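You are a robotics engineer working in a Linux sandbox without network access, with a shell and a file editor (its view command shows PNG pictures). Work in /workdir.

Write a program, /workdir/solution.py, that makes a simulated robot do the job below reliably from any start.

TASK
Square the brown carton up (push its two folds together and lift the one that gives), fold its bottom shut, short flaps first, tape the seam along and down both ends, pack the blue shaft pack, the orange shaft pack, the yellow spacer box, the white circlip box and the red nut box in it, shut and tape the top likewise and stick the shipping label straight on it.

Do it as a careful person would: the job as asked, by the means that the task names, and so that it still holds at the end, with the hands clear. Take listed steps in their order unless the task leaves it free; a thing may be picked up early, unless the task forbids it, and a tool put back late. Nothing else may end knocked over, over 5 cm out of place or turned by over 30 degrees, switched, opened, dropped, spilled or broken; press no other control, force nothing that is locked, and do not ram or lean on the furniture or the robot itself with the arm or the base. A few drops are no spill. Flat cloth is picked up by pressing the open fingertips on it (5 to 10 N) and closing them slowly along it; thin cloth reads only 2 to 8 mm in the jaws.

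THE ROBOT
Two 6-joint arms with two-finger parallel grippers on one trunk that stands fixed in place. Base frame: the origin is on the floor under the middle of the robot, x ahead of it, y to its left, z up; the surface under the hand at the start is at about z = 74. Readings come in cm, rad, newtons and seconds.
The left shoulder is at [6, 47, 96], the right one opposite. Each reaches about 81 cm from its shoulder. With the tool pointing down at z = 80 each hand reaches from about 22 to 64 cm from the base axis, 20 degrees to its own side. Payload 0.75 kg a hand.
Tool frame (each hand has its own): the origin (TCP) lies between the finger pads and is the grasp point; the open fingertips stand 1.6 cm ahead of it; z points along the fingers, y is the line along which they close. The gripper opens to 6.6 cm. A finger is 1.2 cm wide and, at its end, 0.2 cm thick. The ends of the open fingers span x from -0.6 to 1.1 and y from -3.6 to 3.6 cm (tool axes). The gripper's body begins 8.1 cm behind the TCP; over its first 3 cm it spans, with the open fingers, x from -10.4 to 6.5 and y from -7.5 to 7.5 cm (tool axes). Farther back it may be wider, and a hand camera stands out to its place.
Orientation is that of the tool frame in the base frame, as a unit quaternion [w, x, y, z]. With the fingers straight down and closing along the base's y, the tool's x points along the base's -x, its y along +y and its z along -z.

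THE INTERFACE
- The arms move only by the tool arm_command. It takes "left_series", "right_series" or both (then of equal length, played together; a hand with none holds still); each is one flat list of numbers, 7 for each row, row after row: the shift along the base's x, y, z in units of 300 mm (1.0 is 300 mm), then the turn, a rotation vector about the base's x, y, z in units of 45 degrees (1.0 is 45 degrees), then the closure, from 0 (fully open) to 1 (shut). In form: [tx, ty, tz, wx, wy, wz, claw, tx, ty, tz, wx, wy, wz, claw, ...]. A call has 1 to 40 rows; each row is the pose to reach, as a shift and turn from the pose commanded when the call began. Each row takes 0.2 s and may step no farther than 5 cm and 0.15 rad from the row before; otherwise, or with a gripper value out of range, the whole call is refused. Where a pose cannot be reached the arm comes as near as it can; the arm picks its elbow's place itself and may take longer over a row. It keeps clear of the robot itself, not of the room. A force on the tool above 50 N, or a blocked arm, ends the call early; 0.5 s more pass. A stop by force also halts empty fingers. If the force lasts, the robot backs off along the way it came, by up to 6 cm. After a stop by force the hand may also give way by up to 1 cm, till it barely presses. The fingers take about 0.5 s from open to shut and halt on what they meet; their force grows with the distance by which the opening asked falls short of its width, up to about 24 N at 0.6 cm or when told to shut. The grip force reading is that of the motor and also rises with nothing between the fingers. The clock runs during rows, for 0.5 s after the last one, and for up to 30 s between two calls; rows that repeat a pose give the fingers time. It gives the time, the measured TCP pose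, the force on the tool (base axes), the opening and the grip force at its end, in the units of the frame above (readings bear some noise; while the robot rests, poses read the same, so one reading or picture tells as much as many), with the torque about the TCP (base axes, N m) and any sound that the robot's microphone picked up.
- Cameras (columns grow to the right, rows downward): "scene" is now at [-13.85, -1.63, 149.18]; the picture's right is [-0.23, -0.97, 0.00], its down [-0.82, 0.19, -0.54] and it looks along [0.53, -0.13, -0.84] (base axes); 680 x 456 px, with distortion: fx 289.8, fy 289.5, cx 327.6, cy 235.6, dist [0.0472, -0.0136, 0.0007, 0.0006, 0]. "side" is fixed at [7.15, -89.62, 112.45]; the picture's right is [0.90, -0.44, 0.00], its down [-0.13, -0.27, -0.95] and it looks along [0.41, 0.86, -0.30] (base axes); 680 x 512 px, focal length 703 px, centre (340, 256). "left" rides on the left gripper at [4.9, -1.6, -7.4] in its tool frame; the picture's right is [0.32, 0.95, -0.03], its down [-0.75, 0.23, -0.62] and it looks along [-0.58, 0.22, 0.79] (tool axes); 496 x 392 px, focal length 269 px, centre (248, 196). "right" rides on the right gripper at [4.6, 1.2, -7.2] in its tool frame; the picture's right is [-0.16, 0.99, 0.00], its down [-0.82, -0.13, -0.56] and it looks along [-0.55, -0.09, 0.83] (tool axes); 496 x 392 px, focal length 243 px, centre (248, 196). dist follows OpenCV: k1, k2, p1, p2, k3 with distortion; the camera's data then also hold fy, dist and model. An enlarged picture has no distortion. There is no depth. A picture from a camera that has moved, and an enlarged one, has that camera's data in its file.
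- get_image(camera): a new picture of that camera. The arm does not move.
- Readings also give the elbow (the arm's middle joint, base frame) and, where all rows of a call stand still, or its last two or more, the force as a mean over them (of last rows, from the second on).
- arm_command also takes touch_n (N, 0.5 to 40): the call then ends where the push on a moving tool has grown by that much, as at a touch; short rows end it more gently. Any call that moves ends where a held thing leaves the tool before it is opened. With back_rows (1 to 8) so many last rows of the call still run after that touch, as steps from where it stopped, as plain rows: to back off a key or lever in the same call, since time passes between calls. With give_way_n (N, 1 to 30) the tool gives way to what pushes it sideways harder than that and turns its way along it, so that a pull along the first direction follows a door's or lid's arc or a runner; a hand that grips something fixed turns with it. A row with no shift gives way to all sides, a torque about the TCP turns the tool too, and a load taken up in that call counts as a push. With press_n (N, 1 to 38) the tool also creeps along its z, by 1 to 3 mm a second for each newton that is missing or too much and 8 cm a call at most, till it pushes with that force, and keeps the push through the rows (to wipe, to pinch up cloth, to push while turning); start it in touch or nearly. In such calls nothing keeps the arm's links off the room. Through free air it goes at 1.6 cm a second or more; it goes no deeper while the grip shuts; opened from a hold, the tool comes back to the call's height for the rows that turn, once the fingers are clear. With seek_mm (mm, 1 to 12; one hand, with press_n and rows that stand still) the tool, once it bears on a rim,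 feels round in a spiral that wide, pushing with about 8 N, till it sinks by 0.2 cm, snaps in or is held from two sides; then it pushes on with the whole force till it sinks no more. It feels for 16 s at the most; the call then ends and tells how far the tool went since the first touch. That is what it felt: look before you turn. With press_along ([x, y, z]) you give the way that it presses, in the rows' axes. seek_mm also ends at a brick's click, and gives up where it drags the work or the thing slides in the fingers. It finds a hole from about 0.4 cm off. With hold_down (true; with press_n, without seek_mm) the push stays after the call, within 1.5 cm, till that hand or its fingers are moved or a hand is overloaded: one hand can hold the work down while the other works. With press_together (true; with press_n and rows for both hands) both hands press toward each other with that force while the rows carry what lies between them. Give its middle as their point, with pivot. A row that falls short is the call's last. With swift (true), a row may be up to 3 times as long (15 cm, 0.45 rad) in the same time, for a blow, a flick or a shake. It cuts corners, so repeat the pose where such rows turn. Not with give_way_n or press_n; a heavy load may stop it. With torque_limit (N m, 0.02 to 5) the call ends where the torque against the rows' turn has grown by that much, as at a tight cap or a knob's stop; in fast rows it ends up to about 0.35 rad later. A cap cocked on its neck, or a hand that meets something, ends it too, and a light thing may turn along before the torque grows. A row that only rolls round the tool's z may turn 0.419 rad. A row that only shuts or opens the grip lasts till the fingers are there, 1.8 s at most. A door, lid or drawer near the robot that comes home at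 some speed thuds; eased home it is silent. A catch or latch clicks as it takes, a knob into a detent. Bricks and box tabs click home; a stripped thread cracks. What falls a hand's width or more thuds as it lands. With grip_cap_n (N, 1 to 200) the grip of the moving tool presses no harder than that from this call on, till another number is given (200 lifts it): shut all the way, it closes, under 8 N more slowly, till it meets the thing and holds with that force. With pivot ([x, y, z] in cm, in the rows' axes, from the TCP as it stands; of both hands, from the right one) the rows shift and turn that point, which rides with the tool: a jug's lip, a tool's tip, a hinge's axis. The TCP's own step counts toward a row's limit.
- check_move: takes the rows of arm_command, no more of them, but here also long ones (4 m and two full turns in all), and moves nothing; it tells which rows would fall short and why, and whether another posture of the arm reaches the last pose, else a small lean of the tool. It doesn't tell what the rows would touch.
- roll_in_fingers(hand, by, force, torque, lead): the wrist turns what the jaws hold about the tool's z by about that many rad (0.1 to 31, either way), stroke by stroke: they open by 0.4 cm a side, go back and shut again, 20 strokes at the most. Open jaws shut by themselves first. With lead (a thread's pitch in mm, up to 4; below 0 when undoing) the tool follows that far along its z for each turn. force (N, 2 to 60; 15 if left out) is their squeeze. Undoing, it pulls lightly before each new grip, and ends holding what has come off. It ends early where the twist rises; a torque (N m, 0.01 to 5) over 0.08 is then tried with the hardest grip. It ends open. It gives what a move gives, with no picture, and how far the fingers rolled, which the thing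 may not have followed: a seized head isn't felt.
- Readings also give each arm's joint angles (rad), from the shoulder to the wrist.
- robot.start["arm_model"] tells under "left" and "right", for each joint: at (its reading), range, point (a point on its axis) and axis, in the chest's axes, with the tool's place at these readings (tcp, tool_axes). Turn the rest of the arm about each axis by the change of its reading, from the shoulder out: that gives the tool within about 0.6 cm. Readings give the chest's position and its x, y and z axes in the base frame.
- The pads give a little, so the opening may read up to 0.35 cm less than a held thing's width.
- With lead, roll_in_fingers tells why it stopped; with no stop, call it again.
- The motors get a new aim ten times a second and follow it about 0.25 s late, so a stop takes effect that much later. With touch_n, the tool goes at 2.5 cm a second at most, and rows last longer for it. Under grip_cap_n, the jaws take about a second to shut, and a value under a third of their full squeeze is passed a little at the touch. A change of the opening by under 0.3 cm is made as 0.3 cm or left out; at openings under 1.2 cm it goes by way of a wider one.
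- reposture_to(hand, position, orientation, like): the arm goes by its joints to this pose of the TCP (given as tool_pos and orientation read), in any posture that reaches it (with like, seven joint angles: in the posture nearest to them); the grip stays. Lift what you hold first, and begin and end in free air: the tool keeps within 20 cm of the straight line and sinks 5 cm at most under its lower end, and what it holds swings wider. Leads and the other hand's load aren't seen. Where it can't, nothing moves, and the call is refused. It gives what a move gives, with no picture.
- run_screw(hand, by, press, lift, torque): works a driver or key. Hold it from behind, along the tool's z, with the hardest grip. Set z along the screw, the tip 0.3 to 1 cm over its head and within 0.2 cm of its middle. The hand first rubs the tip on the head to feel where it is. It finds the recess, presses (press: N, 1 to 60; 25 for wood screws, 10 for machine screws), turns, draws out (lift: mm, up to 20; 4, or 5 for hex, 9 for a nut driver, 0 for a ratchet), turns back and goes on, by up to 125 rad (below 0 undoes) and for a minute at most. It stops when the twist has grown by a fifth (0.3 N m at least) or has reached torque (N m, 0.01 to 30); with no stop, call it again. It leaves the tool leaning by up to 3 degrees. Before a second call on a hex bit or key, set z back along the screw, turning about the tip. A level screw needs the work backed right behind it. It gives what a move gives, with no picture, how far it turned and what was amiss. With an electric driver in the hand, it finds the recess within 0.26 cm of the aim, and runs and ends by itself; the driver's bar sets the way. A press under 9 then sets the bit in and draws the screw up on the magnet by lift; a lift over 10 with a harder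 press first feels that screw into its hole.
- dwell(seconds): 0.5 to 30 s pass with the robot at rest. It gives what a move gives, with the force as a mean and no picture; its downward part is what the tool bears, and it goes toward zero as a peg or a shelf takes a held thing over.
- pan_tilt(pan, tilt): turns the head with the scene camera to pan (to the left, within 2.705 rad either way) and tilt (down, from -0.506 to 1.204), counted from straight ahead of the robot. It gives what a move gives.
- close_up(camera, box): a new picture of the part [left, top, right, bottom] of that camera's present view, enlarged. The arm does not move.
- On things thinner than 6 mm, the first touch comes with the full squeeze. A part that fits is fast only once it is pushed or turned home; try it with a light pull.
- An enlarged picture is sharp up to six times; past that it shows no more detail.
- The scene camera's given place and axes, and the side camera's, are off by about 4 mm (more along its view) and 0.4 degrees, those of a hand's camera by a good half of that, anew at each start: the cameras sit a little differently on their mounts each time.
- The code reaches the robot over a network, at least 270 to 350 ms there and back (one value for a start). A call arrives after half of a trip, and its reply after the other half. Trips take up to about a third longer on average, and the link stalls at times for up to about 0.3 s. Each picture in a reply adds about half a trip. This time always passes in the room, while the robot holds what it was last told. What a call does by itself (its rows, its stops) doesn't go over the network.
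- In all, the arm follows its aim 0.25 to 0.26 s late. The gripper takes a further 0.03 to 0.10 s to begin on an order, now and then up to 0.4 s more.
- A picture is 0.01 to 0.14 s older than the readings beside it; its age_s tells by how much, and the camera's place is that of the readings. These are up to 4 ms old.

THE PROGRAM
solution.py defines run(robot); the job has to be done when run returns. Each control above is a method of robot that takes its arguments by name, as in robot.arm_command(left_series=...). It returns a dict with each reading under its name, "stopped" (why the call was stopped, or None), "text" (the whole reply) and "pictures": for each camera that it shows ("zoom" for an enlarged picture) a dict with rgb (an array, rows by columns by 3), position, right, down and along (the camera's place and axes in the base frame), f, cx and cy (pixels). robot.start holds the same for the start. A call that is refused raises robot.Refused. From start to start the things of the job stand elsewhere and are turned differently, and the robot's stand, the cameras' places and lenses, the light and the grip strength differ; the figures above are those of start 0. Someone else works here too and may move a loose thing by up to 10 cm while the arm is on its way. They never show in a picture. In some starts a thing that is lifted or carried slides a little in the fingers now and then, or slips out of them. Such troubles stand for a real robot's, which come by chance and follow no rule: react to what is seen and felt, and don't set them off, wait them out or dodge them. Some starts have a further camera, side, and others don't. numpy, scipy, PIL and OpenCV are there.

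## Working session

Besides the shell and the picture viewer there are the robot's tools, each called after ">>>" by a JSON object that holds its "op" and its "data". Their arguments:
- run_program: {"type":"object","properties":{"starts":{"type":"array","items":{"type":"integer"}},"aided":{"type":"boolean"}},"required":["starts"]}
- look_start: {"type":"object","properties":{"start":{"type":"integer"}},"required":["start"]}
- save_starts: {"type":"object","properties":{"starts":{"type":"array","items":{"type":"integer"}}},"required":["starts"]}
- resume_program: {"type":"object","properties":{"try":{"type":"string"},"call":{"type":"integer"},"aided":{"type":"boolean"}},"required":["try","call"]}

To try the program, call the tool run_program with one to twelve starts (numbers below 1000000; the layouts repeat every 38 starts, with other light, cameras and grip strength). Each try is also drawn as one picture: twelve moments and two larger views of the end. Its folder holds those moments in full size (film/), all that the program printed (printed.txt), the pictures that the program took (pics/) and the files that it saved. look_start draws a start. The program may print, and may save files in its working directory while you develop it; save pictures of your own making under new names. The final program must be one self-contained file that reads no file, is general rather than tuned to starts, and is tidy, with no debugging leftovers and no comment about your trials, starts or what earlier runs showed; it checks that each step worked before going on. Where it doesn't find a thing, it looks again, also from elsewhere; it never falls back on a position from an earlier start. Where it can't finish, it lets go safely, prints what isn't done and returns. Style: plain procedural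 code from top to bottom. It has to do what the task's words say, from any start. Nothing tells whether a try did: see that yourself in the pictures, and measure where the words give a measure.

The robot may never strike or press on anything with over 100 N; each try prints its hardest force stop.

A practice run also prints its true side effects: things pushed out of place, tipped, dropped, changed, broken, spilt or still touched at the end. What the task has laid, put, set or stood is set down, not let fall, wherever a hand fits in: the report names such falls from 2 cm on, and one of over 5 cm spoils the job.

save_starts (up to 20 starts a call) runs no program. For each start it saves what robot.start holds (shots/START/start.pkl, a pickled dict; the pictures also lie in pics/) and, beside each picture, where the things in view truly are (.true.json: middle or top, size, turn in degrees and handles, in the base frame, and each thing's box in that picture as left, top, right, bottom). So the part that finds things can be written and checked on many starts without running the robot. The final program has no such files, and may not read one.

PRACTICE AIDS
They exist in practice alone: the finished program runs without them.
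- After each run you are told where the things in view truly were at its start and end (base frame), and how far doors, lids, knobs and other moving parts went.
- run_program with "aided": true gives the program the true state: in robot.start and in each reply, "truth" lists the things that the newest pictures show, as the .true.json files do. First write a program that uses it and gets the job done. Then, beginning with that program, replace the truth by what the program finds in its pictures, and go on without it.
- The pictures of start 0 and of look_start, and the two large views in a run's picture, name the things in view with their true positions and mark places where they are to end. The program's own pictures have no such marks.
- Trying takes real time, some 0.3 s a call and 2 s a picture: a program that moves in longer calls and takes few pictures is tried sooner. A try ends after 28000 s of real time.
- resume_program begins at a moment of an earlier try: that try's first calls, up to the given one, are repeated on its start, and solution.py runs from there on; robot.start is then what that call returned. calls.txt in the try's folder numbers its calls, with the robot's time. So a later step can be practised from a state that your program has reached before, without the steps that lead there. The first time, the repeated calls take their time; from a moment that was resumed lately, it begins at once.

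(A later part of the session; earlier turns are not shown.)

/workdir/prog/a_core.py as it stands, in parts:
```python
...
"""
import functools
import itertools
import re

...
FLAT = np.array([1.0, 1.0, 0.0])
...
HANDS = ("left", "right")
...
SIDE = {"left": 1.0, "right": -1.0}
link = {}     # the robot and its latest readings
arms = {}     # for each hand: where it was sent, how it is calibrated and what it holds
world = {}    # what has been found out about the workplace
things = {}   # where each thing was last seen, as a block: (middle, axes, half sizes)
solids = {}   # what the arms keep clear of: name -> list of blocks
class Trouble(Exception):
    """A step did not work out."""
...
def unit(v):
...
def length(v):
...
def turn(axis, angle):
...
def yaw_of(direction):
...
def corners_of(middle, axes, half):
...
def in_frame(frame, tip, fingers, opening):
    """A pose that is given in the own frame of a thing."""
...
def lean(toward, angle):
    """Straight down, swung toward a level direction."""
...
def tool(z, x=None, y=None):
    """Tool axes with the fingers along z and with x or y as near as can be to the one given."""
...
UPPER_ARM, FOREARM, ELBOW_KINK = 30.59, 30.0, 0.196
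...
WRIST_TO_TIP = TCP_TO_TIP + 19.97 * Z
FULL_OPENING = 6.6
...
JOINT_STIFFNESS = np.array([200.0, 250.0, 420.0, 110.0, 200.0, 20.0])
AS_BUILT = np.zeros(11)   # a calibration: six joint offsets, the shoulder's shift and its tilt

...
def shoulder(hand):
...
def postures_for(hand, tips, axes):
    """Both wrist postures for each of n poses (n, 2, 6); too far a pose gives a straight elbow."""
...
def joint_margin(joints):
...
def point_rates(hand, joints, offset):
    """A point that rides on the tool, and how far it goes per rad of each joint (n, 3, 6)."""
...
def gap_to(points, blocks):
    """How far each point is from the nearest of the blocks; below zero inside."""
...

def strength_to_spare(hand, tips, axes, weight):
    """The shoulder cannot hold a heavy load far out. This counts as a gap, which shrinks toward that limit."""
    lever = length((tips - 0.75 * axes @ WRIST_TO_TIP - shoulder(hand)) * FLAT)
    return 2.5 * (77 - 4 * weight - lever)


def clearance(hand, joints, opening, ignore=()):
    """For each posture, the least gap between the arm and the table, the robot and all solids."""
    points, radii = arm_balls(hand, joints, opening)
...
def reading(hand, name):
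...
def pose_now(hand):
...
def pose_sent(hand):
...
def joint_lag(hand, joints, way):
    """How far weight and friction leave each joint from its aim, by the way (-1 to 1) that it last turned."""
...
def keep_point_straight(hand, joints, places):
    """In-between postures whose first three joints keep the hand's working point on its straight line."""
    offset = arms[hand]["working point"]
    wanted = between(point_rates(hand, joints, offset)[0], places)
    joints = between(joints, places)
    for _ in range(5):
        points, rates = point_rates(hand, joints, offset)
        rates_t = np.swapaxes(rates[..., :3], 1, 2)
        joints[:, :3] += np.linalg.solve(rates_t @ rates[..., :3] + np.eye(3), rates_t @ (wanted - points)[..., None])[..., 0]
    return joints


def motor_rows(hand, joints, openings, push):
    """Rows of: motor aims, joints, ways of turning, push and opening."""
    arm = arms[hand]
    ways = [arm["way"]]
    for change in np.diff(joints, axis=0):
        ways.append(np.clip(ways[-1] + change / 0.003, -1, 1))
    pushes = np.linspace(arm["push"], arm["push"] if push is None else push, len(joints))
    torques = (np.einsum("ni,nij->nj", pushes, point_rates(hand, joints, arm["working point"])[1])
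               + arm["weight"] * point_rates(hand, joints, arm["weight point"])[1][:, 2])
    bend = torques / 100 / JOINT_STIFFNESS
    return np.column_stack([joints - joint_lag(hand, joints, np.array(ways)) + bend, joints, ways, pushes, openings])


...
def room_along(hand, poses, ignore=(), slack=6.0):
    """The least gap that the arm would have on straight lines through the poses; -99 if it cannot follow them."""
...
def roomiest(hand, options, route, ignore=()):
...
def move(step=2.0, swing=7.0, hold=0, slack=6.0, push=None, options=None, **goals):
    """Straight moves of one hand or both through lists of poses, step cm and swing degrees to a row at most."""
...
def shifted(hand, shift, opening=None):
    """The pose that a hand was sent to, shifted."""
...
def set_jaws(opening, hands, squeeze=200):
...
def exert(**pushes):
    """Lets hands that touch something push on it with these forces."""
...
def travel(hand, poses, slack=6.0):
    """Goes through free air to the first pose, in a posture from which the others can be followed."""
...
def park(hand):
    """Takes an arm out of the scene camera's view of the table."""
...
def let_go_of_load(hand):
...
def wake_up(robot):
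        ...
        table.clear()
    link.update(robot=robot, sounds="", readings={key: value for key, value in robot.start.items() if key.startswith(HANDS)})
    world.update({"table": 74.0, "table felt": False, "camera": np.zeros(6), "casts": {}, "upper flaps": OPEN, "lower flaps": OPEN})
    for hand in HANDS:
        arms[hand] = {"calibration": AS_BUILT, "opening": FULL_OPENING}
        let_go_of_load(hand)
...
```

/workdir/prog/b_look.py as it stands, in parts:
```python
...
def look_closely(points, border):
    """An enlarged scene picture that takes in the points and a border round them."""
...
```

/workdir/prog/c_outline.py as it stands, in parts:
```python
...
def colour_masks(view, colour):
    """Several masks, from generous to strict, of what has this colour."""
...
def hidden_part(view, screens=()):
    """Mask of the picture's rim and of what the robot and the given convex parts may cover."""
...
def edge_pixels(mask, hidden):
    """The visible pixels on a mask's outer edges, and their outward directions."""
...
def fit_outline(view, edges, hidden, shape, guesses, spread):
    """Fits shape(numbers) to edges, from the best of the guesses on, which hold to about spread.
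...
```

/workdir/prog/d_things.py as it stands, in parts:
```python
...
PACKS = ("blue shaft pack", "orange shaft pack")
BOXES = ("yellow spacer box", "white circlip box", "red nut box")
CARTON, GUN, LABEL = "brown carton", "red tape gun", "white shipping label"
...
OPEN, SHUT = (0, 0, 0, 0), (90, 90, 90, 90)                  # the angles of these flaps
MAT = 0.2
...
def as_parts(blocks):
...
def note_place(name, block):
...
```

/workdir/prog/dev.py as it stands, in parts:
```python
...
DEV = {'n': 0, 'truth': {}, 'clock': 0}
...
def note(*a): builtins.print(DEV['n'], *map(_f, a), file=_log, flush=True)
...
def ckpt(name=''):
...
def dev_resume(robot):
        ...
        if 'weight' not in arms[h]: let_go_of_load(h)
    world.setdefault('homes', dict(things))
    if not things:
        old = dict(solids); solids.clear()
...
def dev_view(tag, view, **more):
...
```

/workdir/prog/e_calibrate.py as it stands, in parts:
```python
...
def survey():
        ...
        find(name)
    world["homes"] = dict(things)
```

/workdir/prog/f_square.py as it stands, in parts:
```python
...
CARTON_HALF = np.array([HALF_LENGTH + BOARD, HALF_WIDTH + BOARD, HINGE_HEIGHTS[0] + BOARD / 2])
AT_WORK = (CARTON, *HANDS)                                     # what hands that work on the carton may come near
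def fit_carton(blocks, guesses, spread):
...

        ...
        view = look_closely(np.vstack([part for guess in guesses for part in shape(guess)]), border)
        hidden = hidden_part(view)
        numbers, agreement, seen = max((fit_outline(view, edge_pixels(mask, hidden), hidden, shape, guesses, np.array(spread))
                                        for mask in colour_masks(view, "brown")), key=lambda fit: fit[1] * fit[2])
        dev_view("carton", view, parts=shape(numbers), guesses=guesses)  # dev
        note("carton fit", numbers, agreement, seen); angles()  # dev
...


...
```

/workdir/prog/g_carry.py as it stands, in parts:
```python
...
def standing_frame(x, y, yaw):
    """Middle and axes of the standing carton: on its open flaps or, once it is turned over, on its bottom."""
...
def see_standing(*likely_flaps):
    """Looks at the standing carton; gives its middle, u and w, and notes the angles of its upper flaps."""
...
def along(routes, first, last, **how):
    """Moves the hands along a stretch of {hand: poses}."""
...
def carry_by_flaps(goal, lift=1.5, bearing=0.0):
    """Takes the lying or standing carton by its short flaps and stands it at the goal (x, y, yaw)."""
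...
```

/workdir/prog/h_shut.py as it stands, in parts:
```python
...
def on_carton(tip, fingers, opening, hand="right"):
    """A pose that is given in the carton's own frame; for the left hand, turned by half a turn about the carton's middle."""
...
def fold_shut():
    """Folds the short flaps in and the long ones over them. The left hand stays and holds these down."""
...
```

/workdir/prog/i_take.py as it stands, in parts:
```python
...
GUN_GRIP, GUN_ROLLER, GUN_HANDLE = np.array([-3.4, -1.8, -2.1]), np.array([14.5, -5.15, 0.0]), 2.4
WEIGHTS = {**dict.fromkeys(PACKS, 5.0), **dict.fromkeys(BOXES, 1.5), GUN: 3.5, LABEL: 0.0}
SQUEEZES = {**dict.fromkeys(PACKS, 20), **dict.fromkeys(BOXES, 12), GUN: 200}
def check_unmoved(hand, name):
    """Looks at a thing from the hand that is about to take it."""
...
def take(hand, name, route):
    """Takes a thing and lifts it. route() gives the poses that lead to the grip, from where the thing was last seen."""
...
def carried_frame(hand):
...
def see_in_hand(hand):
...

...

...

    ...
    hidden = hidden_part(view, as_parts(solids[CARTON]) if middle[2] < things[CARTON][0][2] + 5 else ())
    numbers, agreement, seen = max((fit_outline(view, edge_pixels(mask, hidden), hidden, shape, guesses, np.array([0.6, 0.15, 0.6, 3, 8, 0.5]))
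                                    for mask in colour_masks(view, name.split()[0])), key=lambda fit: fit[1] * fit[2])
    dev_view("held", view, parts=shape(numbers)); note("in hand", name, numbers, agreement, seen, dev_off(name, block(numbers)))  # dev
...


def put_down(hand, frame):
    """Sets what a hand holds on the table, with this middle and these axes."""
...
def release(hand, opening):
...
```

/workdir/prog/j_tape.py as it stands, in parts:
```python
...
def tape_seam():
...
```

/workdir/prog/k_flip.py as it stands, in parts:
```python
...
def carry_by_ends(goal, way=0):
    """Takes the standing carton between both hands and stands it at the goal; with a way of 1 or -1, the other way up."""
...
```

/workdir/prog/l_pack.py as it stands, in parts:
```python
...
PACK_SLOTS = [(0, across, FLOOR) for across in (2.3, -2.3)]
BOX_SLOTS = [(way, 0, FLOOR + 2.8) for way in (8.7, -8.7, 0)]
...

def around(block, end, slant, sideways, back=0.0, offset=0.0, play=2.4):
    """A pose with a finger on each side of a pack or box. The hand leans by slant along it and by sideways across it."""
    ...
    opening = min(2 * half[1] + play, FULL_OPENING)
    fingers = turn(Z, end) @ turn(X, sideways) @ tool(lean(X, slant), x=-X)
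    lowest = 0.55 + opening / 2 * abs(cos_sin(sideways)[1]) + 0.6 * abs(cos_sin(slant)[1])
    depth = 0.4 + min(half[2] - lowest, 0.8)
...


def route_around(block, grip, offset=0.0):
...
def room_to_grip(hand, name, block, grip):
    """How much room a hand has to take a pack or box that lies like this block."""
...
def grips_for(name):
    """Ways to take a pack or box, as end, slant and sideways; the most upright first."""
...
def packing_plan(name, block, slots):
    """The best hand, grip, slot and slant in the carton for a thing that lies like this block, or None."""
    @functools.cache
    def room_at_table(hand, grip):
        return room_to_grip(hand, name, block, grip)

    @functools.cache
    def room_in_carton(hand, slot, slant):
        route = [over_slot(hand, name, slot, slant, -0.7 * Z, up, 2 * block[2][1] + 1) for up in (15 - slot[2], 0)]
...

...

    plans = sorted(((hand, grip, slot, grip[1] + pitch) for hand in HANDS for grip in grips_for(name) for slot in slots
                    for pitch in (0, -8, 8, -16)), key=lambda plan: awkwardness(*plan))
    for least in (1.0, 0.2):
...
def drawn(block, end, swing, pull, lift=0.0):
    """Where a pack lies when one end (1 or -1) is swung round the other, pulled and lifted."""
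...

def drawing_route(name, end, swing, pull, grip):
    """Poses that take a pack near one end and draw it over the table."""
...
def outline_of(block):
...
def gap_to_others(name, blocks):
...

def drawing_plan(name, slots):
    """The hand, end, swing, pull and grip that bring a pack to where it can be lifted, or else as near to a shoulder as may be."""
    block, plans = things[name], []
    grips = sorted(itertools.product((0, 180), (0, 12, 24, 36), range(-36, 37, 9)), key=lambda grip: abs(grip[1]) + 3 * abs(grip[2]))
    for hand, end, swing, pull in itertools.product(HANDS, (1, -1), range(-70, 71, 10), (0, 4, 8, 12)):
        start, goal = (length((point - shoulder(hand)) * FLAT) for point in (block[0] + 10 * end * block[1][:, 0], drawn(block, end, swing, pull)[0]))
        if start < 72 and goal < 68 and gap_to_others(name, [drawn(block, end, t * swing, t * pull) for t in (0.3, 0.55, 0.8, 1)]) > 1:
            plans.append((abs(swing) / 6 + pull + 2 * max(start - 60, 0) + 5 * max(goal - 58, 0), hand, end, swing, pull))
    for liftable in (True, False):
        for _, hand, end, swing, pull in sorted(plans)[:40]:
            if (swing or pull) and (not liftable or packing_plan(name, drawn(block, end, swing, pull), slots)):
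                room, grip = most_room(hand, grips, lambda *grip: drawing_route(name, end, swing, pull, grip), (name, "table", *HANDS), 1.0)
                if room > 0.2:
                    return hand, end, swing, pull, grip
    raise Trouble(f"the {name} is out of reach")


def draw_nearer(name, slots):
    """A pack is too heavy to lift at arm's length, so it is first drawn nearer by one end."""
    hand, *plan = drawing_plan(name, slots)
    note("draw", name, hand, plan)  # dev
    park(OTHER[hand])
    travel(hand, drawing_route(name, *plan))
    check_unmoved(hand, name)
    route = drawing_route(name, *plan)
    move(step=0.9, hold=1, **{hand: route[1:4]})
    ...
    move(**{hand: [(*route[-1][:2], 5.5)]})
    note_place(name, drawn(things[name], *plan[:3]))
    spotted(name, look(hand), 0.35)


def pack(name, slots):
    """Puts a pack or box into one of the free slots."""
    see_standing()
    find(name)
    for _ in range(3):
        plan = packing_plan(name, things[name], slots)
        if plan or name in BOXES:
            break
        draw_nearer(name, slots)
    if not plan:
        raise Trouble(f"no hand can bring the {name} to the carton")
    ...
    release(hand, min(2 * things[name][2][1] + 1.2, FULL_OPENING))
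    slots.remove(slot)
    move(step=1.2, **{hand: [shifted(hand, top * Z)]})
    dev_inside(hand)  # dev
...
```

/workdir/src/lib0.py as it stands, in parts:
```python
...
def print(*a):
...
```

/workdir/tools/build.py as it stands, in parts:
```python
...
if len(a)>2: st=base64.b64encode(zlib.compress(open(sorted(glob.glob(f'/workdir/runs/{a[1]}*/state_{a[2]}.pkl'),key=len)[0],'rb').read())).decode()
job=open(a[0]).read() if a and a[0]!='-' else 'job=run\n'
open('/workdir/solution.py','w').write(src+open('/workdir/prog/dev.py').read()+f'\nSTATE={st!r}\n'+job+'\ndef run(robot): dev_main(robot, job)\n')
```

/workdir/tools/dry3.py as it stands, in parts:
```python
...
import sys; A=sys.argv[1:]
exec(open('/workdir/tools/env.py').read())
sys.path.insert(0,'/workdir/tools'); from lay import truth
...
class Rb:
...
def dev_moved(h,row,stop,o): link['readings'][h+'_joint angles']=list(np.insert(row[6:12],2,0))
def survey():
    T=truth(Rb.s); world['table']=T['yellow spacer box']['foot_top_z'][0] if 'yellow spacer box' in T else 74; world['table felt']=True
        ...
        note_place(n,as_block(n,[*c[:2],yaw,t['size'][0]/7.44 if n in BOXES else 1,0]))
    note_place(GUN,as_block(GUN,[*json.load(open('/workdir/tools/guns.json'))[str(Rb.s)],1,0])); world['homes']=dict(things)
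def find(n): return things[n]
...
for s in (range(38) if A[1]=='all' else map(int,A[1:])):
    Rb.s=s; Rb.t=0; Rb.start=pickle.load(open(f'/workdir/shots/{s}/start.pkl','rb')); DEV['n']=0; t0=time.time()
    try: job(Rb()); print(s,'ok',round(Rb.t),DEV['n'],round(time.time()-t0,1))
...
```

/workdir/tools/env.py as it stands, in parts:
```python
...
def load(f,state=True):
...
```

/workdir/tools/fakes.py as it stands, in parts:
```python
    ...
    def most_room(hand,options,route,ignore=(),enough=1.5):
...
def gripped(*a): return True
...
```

View /workdir/v/a.png

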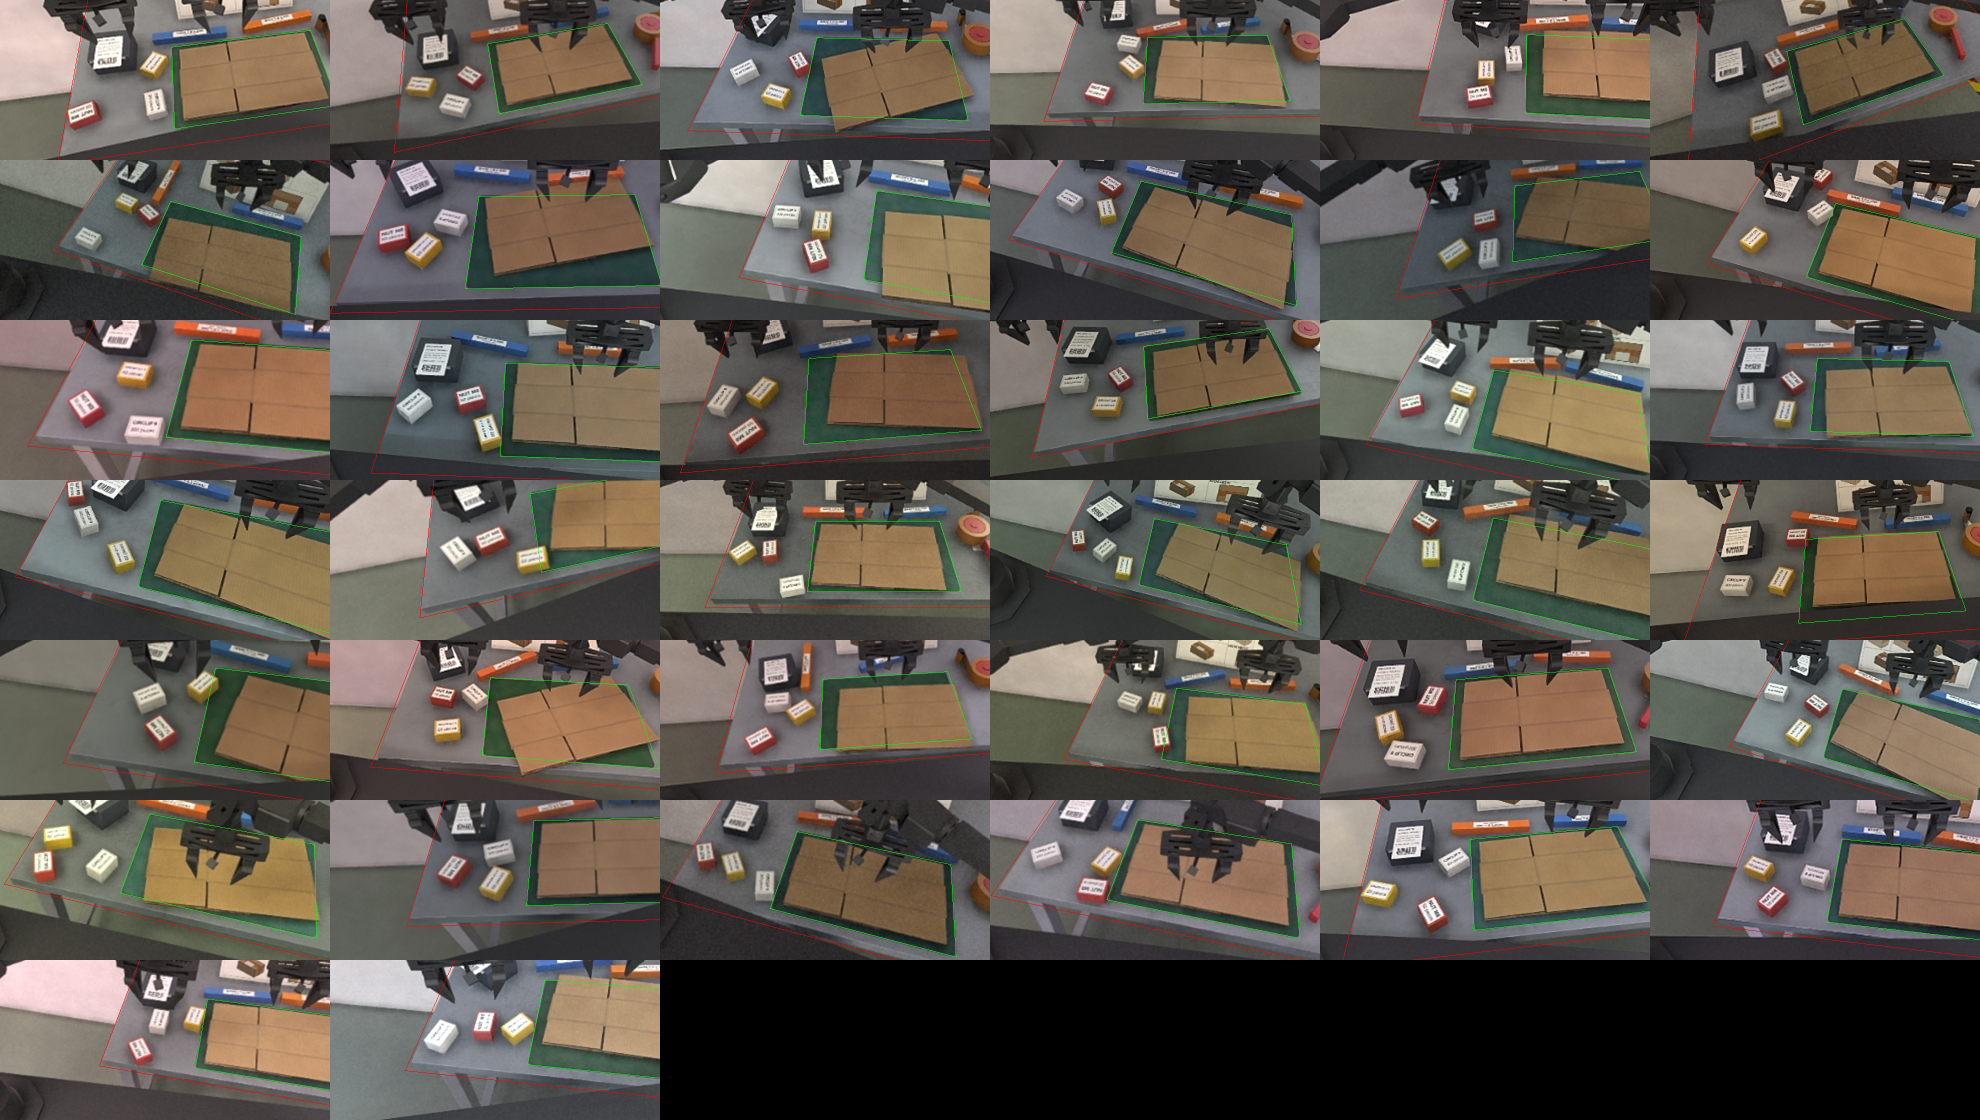

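View /workdir/runs/060_start20/pics/226_zoom.png

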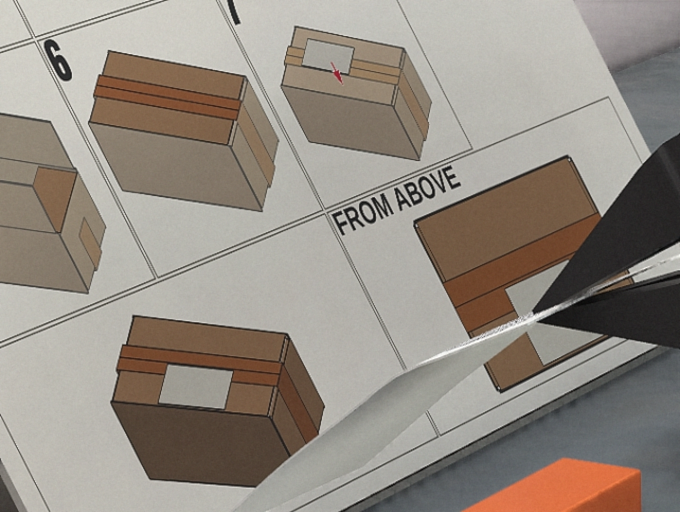

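```bash
cd /workdir && python3 - <<'EOF'
def sub(p, *pairs):
    s=open(p).read()
    for a,b in pairs:
        assert s.count(a)==1,(p,a,s.count(a)); s=s.replace(a,b)
    open(p,'w').write(s)
open('tools/ed.py','w').write('''def sub(p, *pairs):
    import glob
    p=glob.glob('/workdir/prog/'+p+'_*.py')[0] if len(p)==1 else p; s=open(p).read()
    for a,b in zip(pairs[::2],pairs[1::2]):
        assert s.count(a)==1,(p,a,s.count(a)); s=s.replace(a,b)
    open(p,'w').write(s)
def redef(p, name, text):
    import glob,re
    p=glob.glob('/workdir/prog/'+p+'_*.py')[0]; s=open(p).read()
    m=re.search(r'^def '+name+r'\\(.*?(?=\\n\\n\\n|\\n?\\Z)',s,re.S|re.M); assert m,name
    s=s[:m.start()]+text.strip('\\n')+s[m.end():] if text else s[:m.start()].rstrip('\\n')+s[m.end():]
    open(p,'w').write(s)
''')
EOF
python3 - <<'EOF'
import sys; sys.path.insert(0,'/workdir/tools'); from ed import *
redef('a','strength_to_spare','''
def strength_to_spare(hand, tips, axes, weight):
    """How many kg cm more the shoulder could lift. Toward that limit, this counts like a gap that shrinks."""
    tips = tips - shoulder(hand)
    wrist = tips - axes @ WRIST_TO_TIP
    elbow_out = length(wrist * FLAT) / 2 - wrist[..., 2] * np.sqrt(np.abs((UPPER_ARM / length(wrist)) ** 2 - 0.25))
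    return arms[hand]["strength"] - 0.83 * elbow_out - length((0.89 * wrist + (0.36 + 0.1 * weight) * tips) * FLAT)
''')
sub('a','''arms[hand] = {"calibration": AS_BUILT, "opening": FULL_OPENING}''','''arms[hand] = {"calibration": AS_BUILT, "opening": FULL_OPENING, "strength": 117.0}''',
'''    torques = (np.einsum("ni,nij->nj", pushes, point_rates(hand, joints, arm["working point"])[1])
               + arm["weight"] * point_rates(hand, joints, arm["weight point"])[1][:, 2])
    bend = torques / 100 / JOINT_STIFFNESS
    return np.column_stack([joints - joint_lag(hand, joints, np.array(ways)) + bend,''',
'''    torques = arm["weight"] * point_rates(hand, joints, arm["weight point"])[1][:, 2] * (1 - LOAD_FRICTION * ways)
    torques += np.einsum("ni,nij->nj", pushes, point_rates(hand, joints, arm["working point"])[1])
    bend = torques / 100 / JOINT_STIFFNESS
    return np.column_stack([joints - joint_lag(hand, joints, np.array(ways)) + bend,''',
'''AS_BUILT = np''','''LOAD_FRICTION = np.array([0, 0.52, 0, 0, 0, 0])
AS_BUILT = np''')
sub('i','dict.fromkeys(PACKS, 5.0)','dict.fromkeys(PACKS, 5.5)')
sub('e','''def survey():''','''def find_table():
    """Finds the green mat, and with it the table's edges and two places for the carton that both hands reach."""
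    def shape(numbers):
        return [corners_of(np.array([*numbers[:2], world["table"] + MAT]), turn(Z, numbers[2]), [24, 15, 0])]

    middle, axes, _ = things[CARTON]
    guesses = [np.add([*middle[:2], yaw_of(axes[:, 0])], shift) for shift in itertools.product((-4, 0, 4), range(-6, 7, 3), range(-20, 21, 5))]
    view = look_closely(corners_of(*things[CARTON]), 10)
    hidden = hidden_part(view, as_parts([block for name in things for block in solids[name]]))
    (x, y, yaw), agreement, _ = best_fit(view, "green", hidden, shape, guesses, [3, 3, 10])
    dev_view("mat", view, parts=shape([x, y, yaw])); note("mat", x, y, yaw, agreement, _)  # dev
    if agreement < 0.5:
        raise Trouble("the mat is not to be found")
    note_table(np.array([x, y, world["table"]]), turn(Z, yaw))


def note_table(mat_middle, axes):
    """The table's top goes on for 30 cm to the left of the mat, and for 3 cm in front of it."""
    world["table top"] = (mat_middle + 17 * axes[:, 1], axes, np.array([54.0, 35.0, 99.0]))
    front = mat_middle - 18 * axes[:, 1]
    edge = front[0] - (front[1] + 4) * axes[0, 0] / axes[1, 0]
    ahead = max(np.clip(edge - 23, -2, 0), edge - 30)
    world["packing place"] = np.array([35 + ahead, 0.6 * ahead, -90])
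    world["taping place"] = np.array([max(37.5, edge + 7.7), -15, -52.5])


def survey():''','''    world["homes"] = dict(things)''','''    find_table()''')
s=open('/workdir/prog/c_outline.py').read()
s+='''

def best_fit(view, colour, hidden, shape, guesses, spread):
    """The best fit of a shape to any of a colour's masks."""
    return max((fit_outline(view, edge_pixels(mask, hidden), hidden, shape, guesses, np.array(spread)) for mask in colour_masks(view, colour)),
               key=lambda fit: fit[1] * fit[2])
'''
open('/workdir/prog/c_outline.py','w').write(s)
sub('f','''        hidden = hidden_part(view)
        numbers, agreement, seen = max((fit_outline(view, edge_pixels(mask, hidden), hidden, shape, guesses, np.array(spread))
                                        for mask in colour_masks(view, "brown")), key=lambda fit: fit[1] * fit[2])
''','''        numbers, agreement, seen = best_fit(view, "brown", hidden_part(view), shape, guesses, spread)
''')
sub('i','''max((fit_outline(view, edge_pixels(mask, hidden), hidden, shape, guesses, np.array([0.6, 0.15, 0.6, 3, 8, 0.5]))
                                    for mask in colour_masks(view, name.split()[0])), key=lambda fit: fit[1] * fit[2])''','''best_fit(view, name.split()[0], hidden, shape, guesses, [0.6, 0.15, 0.6, 3, 8, 0.5])''')
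redef('l','drawing_route','''
def drawing_stages(name, end, swing, pull, lift=0.0):
    shares = [(t, 0) for t in (0, 0.25, 0.5, 0.75, 1)] + [(1, 0.5), (1, 1)]
    return [drawn(things[name], end, swung * swing, pulled * pull, lift) for swung, pulled in shares]


def drawing_route(name, end, swing, pull, grip):
    """Poses that take a pack near one end and draw it over the table."""
    offset = end * (things[name][2][0] - 2)
    stages = zip(drawing_stages(name, end, swing, pull, 1.0), grip[2] * np.linspace(1, 0.4, 7))
    return (route_around(things[name], grip, offset) + [around(block, *grip[:2], sideways, 0, offset, 0.8) for block, sideways in stages]
            + [around(drawn(things[name], end, swing, pull), *grip[:2], 0.4 * grip[2], back, offset, 0.8) for back in (0, 0.3, 6)])
''')
redef('l','drawing_plan','''
def drawing_plan(name, slots):
    """The hand, end, swing, pull and grip that bring a pack to where it can be lifted, or else nearer to the right arm."""
    def distance(point, hand):
        return length((point - shoulder(hand)) * FLAT)

    block, plans = things[name], []
    grips = sorted(itertools.product((0, 180), (0, 12, 24, 36), range(-36, 37, 9)), key=lambda grip: abs(grip[1] - 13) + 3 * abs(grip[2]))
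    for hand, end, swing, pull in itertools.product(HANDS, (1, -1), range(-72, 73, 8), range(0, 29, 4)):
        start, goal = distance(block[0] + 10 * end * block[1][:, 0], hand), drawn(block, end, swing, pull)[0]
        if start < 73 and (swing or pull) and gap_to_others(name, drawing_stages(name, end, swing, pull)[2:]) > 0.8:
            effort = abs(swing) / 6 + pull / 2 + 2 * max(start - 62, 0)
            plans += [(False, effort + 3 * max(distance(goal, hand) - 54, 0), hand, end, swing, pull)] * int(distance(goal, hand) < 60)
            plans += [(True, effort + 3 * distance(goal, "right"), hand, end, swing, pull)]
    for half_way, _, hand, end, swing, pull in sorted(plans):
        if half_way or packing_plan(name, drawn(block, end, swing, pull), slots):
            room, grip = most_room(hand, grips, lambda *grip: drawing_route(name, end, swing, pull, grip), (name, "table", *HANDS), 1.0)
            if room > 0.2:
                return hand, end, swing, pull, grip
    raise Trouble(f"the {name} is out of reach")
''')
sub('l','''def pack(name, slots):''','''def moving_plan(name, suits):
    """The hand, grip and block with which a box gets to the nearest free spot that suits(block), or None."""
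    middle, axes, half = block = things[name]
    hand = min(HANDS, key=lambda hand: length(middle - shoulder(hand)) - 12 * SIDE[hand])
    grips = [grip for grip in grips_for(name) if room_to_grip(hand, name, block, grip) > 0.2]
    shifts = sorted(itertools.product(range(-30, 31, 2), range(-30, 31, 2), range(-90, 91, 15)), key=lambda shift: length(np.divide(shift, [1, 1, 8])))
    for x, y, yaw in shifts if grips else ():
        goal = (middle + [x, y, 0], turn(Z, yaw) @ axes, half)
        beside = (*goal[:2], half + 1.8 * Y)
        if gap_to(corners_of(*goal), [world["table top"]]).max() < -1.5 and gap_to_others(name, [beside]) > 1.2 and suits(goal):
            for grip in grips:
                if room_to_grip(hand, name, goal, grip) > 0.8:
                    return hand, grip, goal
    return None


def move_aside(name, hand, grip, goal):
    note("aside", name, hand, grip, things[name][0], goal[0], yaw_of(goal[1][:, 0]))  # dev
    take(hand, name, lambda: route_around(things[name], grip))
    put_down(hand, goal)
    park(hand)


def make_room():
    """Moves the boxes away from where the carton is going to be handled."""
    middle, axes, half = find(CARTON)
    needed = [(middle - 24 * axes[:, 0], axes, np.array([4.0, 3.0, 9.0])), (middle - 22 * axes[:, 0], axes, np.array([3.5, 13.5, 9.0]))]
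    needed += [(*standing_frame(*world[place]), CARTON_HALF + [3.5, 2.5, 20]) for place in ("packing place", "taping place")]

    def out_of_the_way(block):
        return gap_to(outline_of(block), needed).min() > 1

    for _ in range(6):
        in_the_way = [name for name in BOXES if gap_to(outline_of(find(name)), needed).min() < 0]
        if not in_the_way:
            return
        plans = ((name, moving_plan(name, out_of_the_way)) for name in in_the_way)
        name, plan = next((pair for pair in plans if pair[1]), (in_the_way[0], None))
        if not plan:
            break
        move_aside(name, *plan)
    raise Trouble(f"the {name} is in the carton's way")


def pack(name, slots):''','''        if plan or name in BOXES:
            break
        draw_nearer(name, slots)
    if not plan:''','''        if plan:
            break
        if name in PACKS:
            draw_nearer(name, slots)
        elif detour := moving_plan(name, lambda block: packing_plan(name, block, slots)):
            move_aside(name, *detour)
    if not plan:''','''    for _ in range(3):
        plan = packing''','''    for _ in range(5):
        plan = packing''')
open('/workdir/prog/m_label.py','w').write('''# ------------------------------------------------------------------ the label

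LABEL_EDGE, LABEL_PINCH, LABEL_ACROSS = 5.7, 1.2, 4.0   # from its middle to its free edge; how much is pinched; its w on the carton


def at_label_edge(roll, slant, back=0.0, up=0.0, opening=0.0):
    """A pose with one finger above the label's free edge and the other below it."""
    return in_frame(things[LABEL], [LABEL_PINCH - LABEL_EDGE - back, 0, up], tool(lean(X, slant), y=roll * Z), opening)


def peeling_route(roll, slant):
    return ([at_label_edge(roll, slant, back, up, 2.6) for back, up in ((5, 4), (3, 0), (0, 0))]
            + [at_label_edge(roll, slant, back, up) for back, up in ((1, 1), (2, 3), (4, 6), (6, 13))])


def laying_label(roll, way, up, dip=45.0, opening=0.0):
    return on_carton([way, LABEL_ACROSS, CARTON_HALF[2] + up], tool(lean(X, 90 - dip), y=roll * Z), opening)


def press_label(way):
    """Presses on the label with both right fingertips, and keeps pressing."""
    route = [on_carton([way + up / 3, LABEL_ACROSS, CARTON_HALF[2] + 0.3 + up], tool(lean(-X, 25), x=X), 4.0) for up in (3, 0)]
    if length(pose_sent("right")[0] - route[0][0]) > 8:
        travel("right", route)
    move(step=0.8, right=route)
    exert(right=-9 * Z)


def stop_pressing():
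    exert(right=0 * Z)
    move(right=[shifted("right", 3 * Z)])


def stick_label():
    """Peels the label off its feeder, lays it along the seam and presses it on."""
    see_standing(SHUT)
    find(LABEL)
    rolls = sorted((1, -1), key=lambda roll: -room_along("left", [laying_label(roll, -3, up) for up in (12, 2)], AT_WORK))
    roll, slant = roomiest("left", itertools.product(rolls, (65, 60, 55, 50)), peeling_route, (LABEL,))
    travel("left", peeling_route(roll, slant))
    check_unmoved("left", LABEL)
    routes = {"left": peeling_route(roll, slant)}
    along(routes, 1, 3, step=0.8, hold=1)
    set_jaws(0, ["left"])
    dev_label("pinch")  # dev
    along(routes, 3, None, step=0.7)
    dev_label("peeled")  # dev
    arms["left"]["load"] = np.array([[0, -1.5 * roll, 6, 5.5]])
    del solids[LABEL][0]
    travel("left", [laying_label(roll, -4, 11, 15), laying_label(roll, -3, 12), laying_label(roll, -3.6, 2)])
    dev_label("shown")  # dev
    see_standing(SHUT)
    move(left=[laying_label(roll, -3, 12)])
    move(step=0.7, left=[laying_label(roll, way, up) for way, up in ((-3, 7), (-3.6, 4), (-3.6, 2))])
    dev_label("laid")  # dev
    press_label(4.3)
    set_jaws(1.6, ["left"])
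    move(step=0.6, left=[laying_label(roll, way, up, opening=1.6) for way, up in ((-6.5, 3.5), (-11, 8))])
    let_go_of_load("left")
    park("left")
    for way in (0.3, -3.7):
        stop_pressing()
        press_label(way)
    stop_pressing()
    park("right")
    dev_label("stuck")  # dev
''')
open('/workdir/prog/n_run.py','w').write('''# ------------------------------------------------------------------ the job

def back_away(hand):
    """Draws a hand back from what it is near, by the way that leaves it most room."""
    arm = arms[hand]
    for _ in range(4):
        if clearance(hand, arm["joints"][None], arm["opening"])[0] > 2.5:
            return
        back = -pose_sent(hand)[1][:, 2]
        ways = [unit(way) for way in (back + 0.2 * Z, back + Z, Z, Z + unit(shoulder(hand) - pose_sent(hand)[0]))]
        room, way = max(((sum(room_along(hand, [shifted(hand, far * way)]) for far in (1.5, 3, 5)), way) for way in ways), key=lambda pair: pair[0])
        if room > -50:
            move(step=0.8, **{hand: [shifted(hand, 5 * way)]})


def free_hand(hand):
    """Puts back what a hand still holds, lets go of the rest and parks the arm."""
    name = arms[hand]["holds"]
    if name and gripped(hand, name) and carried_frame(hand)[0][2] > things[name][0][2] + 1:
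        back_away(hand)
        put_down(hand, things[name])
    else:
        release(hand, min(float(reading(hand, "width")) + 2.5, FULL_OPENING))
        if name:
            note_place(name, things[name])
    back_away(hand)
    park(hand)


def free_hands():
    """Brings both hands clear after a step has gone wrong."""
    for action in [lambda: exert(left=0 * Z, right=0 * Z)] + [functools.partial(free_hand, hand) for hand in HANDS[::-1] * 2]:
        try:
            action()
        except Trouble as trouble:
            note("RECOVERY", str(trouble))  # dev
            print(f"While clearing the hands: {trouble}.")


def seal():
    fold_shut()
    tape_seam()


def run(robot):
    wake_up(robot)
    pack_slots, box_slots = list(PACK_SLOTS), list(BOX_SLOTS)
    steps = [("finding the things", survey),
             ("making room", make_room),
             ("squaring the carton up", square_up),
             ("standing it on its top", lambda: carry_by_flaps(world["packing place"])),
             ("bringing it to the taping place", lambda: carry_by_flaps(world["taping place"])),
             ("shutting and taping its bottom", seal),
             ("bringing it to the packing place", lambda: carry_by_ends(world["packing place"])),
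             ("turning it over", lambda: carry_by_ends(world["packing place"], 1)),
             ("spreading its flaps", splay_flaps),
             *[(f"packing the {name}", functools.partial(pack, name)) for name in PACKS + BOXES],
             ("bringing it back to the taping place", lambda: carry_by_flaps(world["taping place"], 0.5, 7)),
             ("shutting and taping its top", seal),
             ("sticking the label on", stick_label)]
    failures = 0
    steps = dev_steps(steps)  # dev
    while steps and failures < 5:
        try:
            steps[0][1]()
            steps, failures = steps[1:], 0
            DEV["left"] = len(steps); ckpt(steps[0][0] if steps else "DONE")  # dev
        except Trouble as trouble:
            dev_trouble(trouble)  # dev
            print(f"Trouble in {steps[0][0]}: {trouble}.")
            failures += 1
            free_hands()
    if steps:
        print("Not done: " + ", ".join(title for title, _ in steps) + ".")
'''.replace("    pack_slots, box_slots = list(PACK_SLOTS), list(BOX_SLOTS)\n",""))
sub('l','''def pack(name, slots):
    """Puts a pack or box into one of the free slots."""
''','''def pack(name):
    """Puts a pack or box into one of the free slots."""
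    slots = [slot for slot in (PACK_SLOTS if name in PACKS else BOX_SLOTS) if slot not in world["packed"].values()]
''','''    slots.remove(slot)
''','''    world["packed"][name] = slot
''')
sub('a','''"casts": {}, "upper''','''"casts": {}, "packed": {}, "upper''')
s=open('/workdir/prog/dev.py').read()
s=s.replace("    world.setdefault('homes', dict(things))\n","""        arms[h].setdefault('strength', 117.0)
    world.setdefault('packed', {})
    if 'packing place' not in world: note_table(np.array([42.1, -8.5, world['table']]), turn(Z, -94.6))
    globals()['wake_up'] = lambda robot: None
""")
s+='''def dev_steps(steps): return steps[len(steps) - DEV.get('left', len(steps)):]
def dev_trouble(e):
    note('TROUBLE', str(e)[:250], [f'{f.name}:{f.lineno}' for f in traceback.extract_tb(e.__traceback__)][1:]); ckpt('trouble')
    DEV['troubles'] = DEV.get('troubles', 0) + 1
    if 'Rb' in str(type(link['robot'])) or DEV['troubles'] > DEV.get('allow', 7): raise e
    dev_view('trouble', look_closely(np.array([45, 0, 78]), 32))
def dev_label(tag):
    p = pose_now('left')[0] if tag != 'stuck' else things[CARTON][0]
    dev_view('label', look_closely(p, 14)); t = DEV['truth'].get('shipping label'); M, B, _ = things[CARTON]
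    if t and t['n'] == DEV['n']: note('label', tag, (t['centre'] + DEV['gauge'] - M) @ B, t['yaw'], t['tilt'], t['foot_top_z'] - M[2], 'carton', yaw_of(B[:, 0]))
'''
open('/workdir/prog/dev.py','w').write(s)
sub('/workdir/tools/build.py',"""job=open(a[0]).read() if a and a[0]!='-' else 'job=run\\n'""","""job='job=whole=run\\n'+(open(a[0]).read() if a and a[0]!='-' else '')""")
sub('/workdir/tools/dry3.py',"; world['homes']=dict(things)","; m=json.load(open('/workdir/tools/mats.json'))[str(Rb.s)]; note_table(np.array([*m[:2],world['table']]),turn(Z,m[2]))")
EOF
echo "def dev_label(t): pass" >> tools/fakes.py; echo 'job=run' > exp/all.py
cat > exp/f13.py <<'EOF'
def job(robot):
    DEV['left']=8; DEV['allow']=2; whole(robot)
EOF
python3 tools/build.py exp/f13.py 079_start2 313
V='UNREACH|no way|plan|draw|aside' python3 tools/dry3.py exp/all.py 2 0
```

```text
   aside red nut box left (0 0 0) [46.3  18.8  74.83] [46.3  22.8  74.83] -151.00
   draw blue shaft pack left (-1 24 0 (0 0 27))
   draw blue shaft pack left (-1 8 0 (0 24 0))
   draw blue shaft pack left (-1 -8 0 (0 24 0))
   draw blue shaft pack left (-1 8 0 (0 24 0))
   draw blue shaft pack left (-1 -8 0 (0 24 0))
2 TROUBLE no hand can bring the blue shaft pack to the carton ['run:68', 'dev_trouble:87', 'run:64', 'pack:216']Traceback (most recent call last):
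  File "/workdir/tools/dry3.py", line 39, in <module>
    try: job(Rb()); print(s,'ok',round(Rb.t),DEV['n'],round(time.time()-t0,1))
         ~~~^^^^^^
  File "/workdir/prog/n_run.py", line 64, in run
    steps[0][1]()
    ~~~~~~~~~~~^^
  File "/workdir/prog/l_pack.py", line 205, in pack
    see_standing()
    ~~~~~~~~~~~~^^
  File "/workdir/prog/g_carry.py", line 15, in see_standing
    middle, axes, _ = things[CARTON]
                      ~~~~~~^^^^^^^^
KeyError: 'brown carton'
```

```bash
cd /workdir && python3 - <<'EOF'
import sys; sys.path.insert(0,'/workdir/tools'); from ed import *
sub('a','import functools\n','import functools\nimport heapq\n')
sub('l','''def around(block''','''@functools.cache
def leaning_fingers(end, slant, sideways):
    return turn(Z, end) @ turn(X, sideways) @ tool(lean(X, slant), x=-X)


def around(block''','''    fingers = turn(Z, end) @ turn(X, sideways) @ tool(lean(X, slant), x=-X)
''','''    fingers = leaning_fingers(end, slant, sideways)
''','''for hand in HANDS for grip in grips_for(name) for slot in slots
                    for pitch in (0, -8, 8, -16)), key''','''for hand in HANDS
                    for grip in likely_grips(hand, name, block, grips_for(name), 0, WEIGHTS[name])
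                    for slot in slots for pitch in (0, -8, 8, -16)), key''')
redef('l','room_to_grip','''
def likely_grips(hand, name, block, grips, offset, weight):
    """Those of the grips that a hand has the reach, the room and the strength for."""
    tips, fingers, openings = (np.array(part) for part in zip(*(around(block, *grip, 0, offset) for grip in grips)))
    joints = postures_for(hand, tips + Z, fingers)
    rooms = np.minimum(clearance(hand, joints[:, 0], openings[0], (name, "table", *HANDS)), strength_to_spare(hand, tips, fingers, weight))
    return list(itertools.compress(grips, (joint_margin(joints).max(1) > 0.05) & (rooms > 0.3)))


def room_to_grip(hand, name, block, grip):
    """How much room a hand has to take a pack or box that lies like this block."""
    return room_along(hand, route_around(block, grip) + [around((block[0] + 5 * Z, *block[1:]), *grip)], (name, "table", *HANDS))
''')
redef('l','drawing_stages','')
redef('l','drawing_route','''
def drawing_route(name, end, strokes, grip):
    """Poses that take a pack near one end and draw it over the table, by strokes of swing and pull."""
    offset, stages = end * (things[name][2][0] - 2), [things[name]]
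    for stroke in strokes:
        stages.append(drawn(stages[-1], end, *stroke))
    return (route_around(stages[0], grip, offset) + [around(drawn(block, end, 0, 0, 1.3), *grip, 0, offset, 0.8) for block in stages]
            + [around(stages[-1], *grip, back, offset, 0.8) for back in (0, 0.3, 6)])
''')
redef('l','drawing_plan','''
def drawing_plan(name, slots):
    """Searches for draws that bring a pack to where it can be lifted. Gives hand, end, strokes and grip of the first."""
    every_grip = sorted(itertools.product((0, 180), (0, 12, 24, 36, 48), range(-36, 37, 9)), key=lambda grip: abs(grip[1] - 13) + 3 * abs(grip[2]))
    least_gap, queue, seen = min(0.8, gap_to_others(name, things[name]) - 0.1), [], set()

    def offer(effort, block, grips, draws):
        way_to_go = min(length((block[0] - shoulder(hand)) * FLAT) for hand in HANDS)
        heapq.heappush(queue, (effort + way_to_go, draws, effort, block, grips))

    def offer_new_draws(effort, block, draws):
        for hand, end in itertools.product(HANDS, (1, -1)):
            offer(effort + 8, block, every_grip, draws + [(hand, end, [])])

    offer_new_draws(0, things[name], [])
    while queue and len(seen) < 9000:
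        _, draws, effort, block, grips = heapq.heappop(queue)
        hand, end, strokes = draws[-1]
        state = (hand, end, not strokes, *np.round(block[0] / 2), round(yaw_of(block[1][:, 0]) / 8))
        is_new = state not in seen
        seen.add(state)
        grips = is_new and gap_to_others(name, block) > least_gap and likely_grips(hand, name, block, grips, end * (block[2][0] - 2), 0)
        for swing, pull in ((8, 0), (-8, 0), (0, 3), (0, -3)) if grips else ():
            offer(effort + 1 + 4 * (pull < 0), drawn(block, end, swing, pull), grips, draws[:-1] + [(hand, end, strokes + [(swing, pull)])])
        if grips and strokes:
            offer_new_draws(effort + abs(grips[0][2]) / 6, block, draws)
            if packing_plan(name, block, slots):
                hand, end, strokes = draws[0]
                room, grip = most_room(hand, every_grip, lambda *grip: drawing_route(name, end, strokes, grip), (name, "table", *HANDS), 1.0)
                if room > 0:
                    note("search", len(seen), len(draws))  # dev
                    return hand, end, strokes, grip
    raise Trouble(f"the {name} is out of reach")
''')
redef('l','gap_to_others','''
def gap_to_others(name, block):
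    return gap_to(outline_of(block), [part for other in solids if other != name for part in solids[other]]).min()
''')
sub('l','gap_to_others(name, [beside])','gap_to_others(name, beside)','''    note_place(name, drawn(things[name], *plan[:3]))
''','''    for stroke in strokes:
        note_place(name, drawn(things[name], end, *stroke))
''','''    hand, *plan = drawing_plan(name, slots)
    note("draw", name, hand, plan)  # dev''','''    hand, end, strokes, grip = drawing_plan(name, slots)
    note("draw", name, hand, end, "".join({8: "L", -8: "R", 3: "p", -3: "X"}[sum(s)] for s in strokes), grip)  # dev''',
'travel(hand, drawing_route(name, *plan))','travel(hand, drawing_route(name, end, strokes, grip))','route = drawing_route(name, *plan)','route = drawing_route(name, end, strokes, grip)')
sub('/workdir/tools/dry3.py',"DEV['n']=0;","DEV['n']=0; DEV.pop('left',0);")
EOF
V='UNREACH|no way|plan|draw|aside|search' python3 tools/dry3.py exp/all.py 2 0
```

```text
   aside red nut box left (0 0 0) [46.3  18.8  74.83] [46.3  22.8  74.83] -151.00
   search 162 2
   draw blue shaft pack left -1 LLLp (0 12 18)
   search 27 1
   draw blue shaft pack left 1 XXR (0 48 18)
   plan blue shaft pack (left (0 32 13) (0 2.30 -4.50) 32)
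   search 7 1
   draw orange shaft pack right -1 LLLL (180 48 -9)
   plan orange shaft pack (right (0 16 13) (0 -2.30 -4.50) 24)
   plan yellow spacer box (left (0 24 0) (8.70 0 -1.70) 24)
   plan white circlip box (left (0 -8 0) (-8.70 0 -1.70) -8)
   plan red nut box (left (180 0 0) (0 0 -1.70) 0)
2 ok 998 345 9.0
   aside yellow spacer box left (0 0 0) [45.1  12.3  75.69] [39.1  20.3  75.69] 8.00
   aside white circlip box left (180 0 0) [31.   12.9  75.69] [29.   20.9  75.69] -176.00
   search 23 1
   draw blue shaft pack right 1 pRRppppp (180 36 18)
   plan blue shaft pack (right (180 32 13) (0 -2.30 -4.50) 32)
   plan orange shaft pack (right (0 8 0) (0 2.30 -4.50) 8)
   plan yellow spacer box (left (0 -8 -20) (-8.70 0 -1.70) -8)
   plan white circlip box (left (0 8 13) (0 0 -1.70) 8)
   plan red nut box (left (0 24 0) (8.70 0 -1.70) 24)
0 ok 991 339 8.5
```

```bash
cd /workdir && python3 tools/build.py exp/f13.py 079_start2 313; (V='UNREACH|no way|draw|aside|search' OMP_NUM_THREADS=1 OPENBLAS_NUM_THREADS=1 nohup python3 tools/dry3.py exp/all.py all > /tmp/all.txt 2>&1 &)
```

```text
(no output)
```

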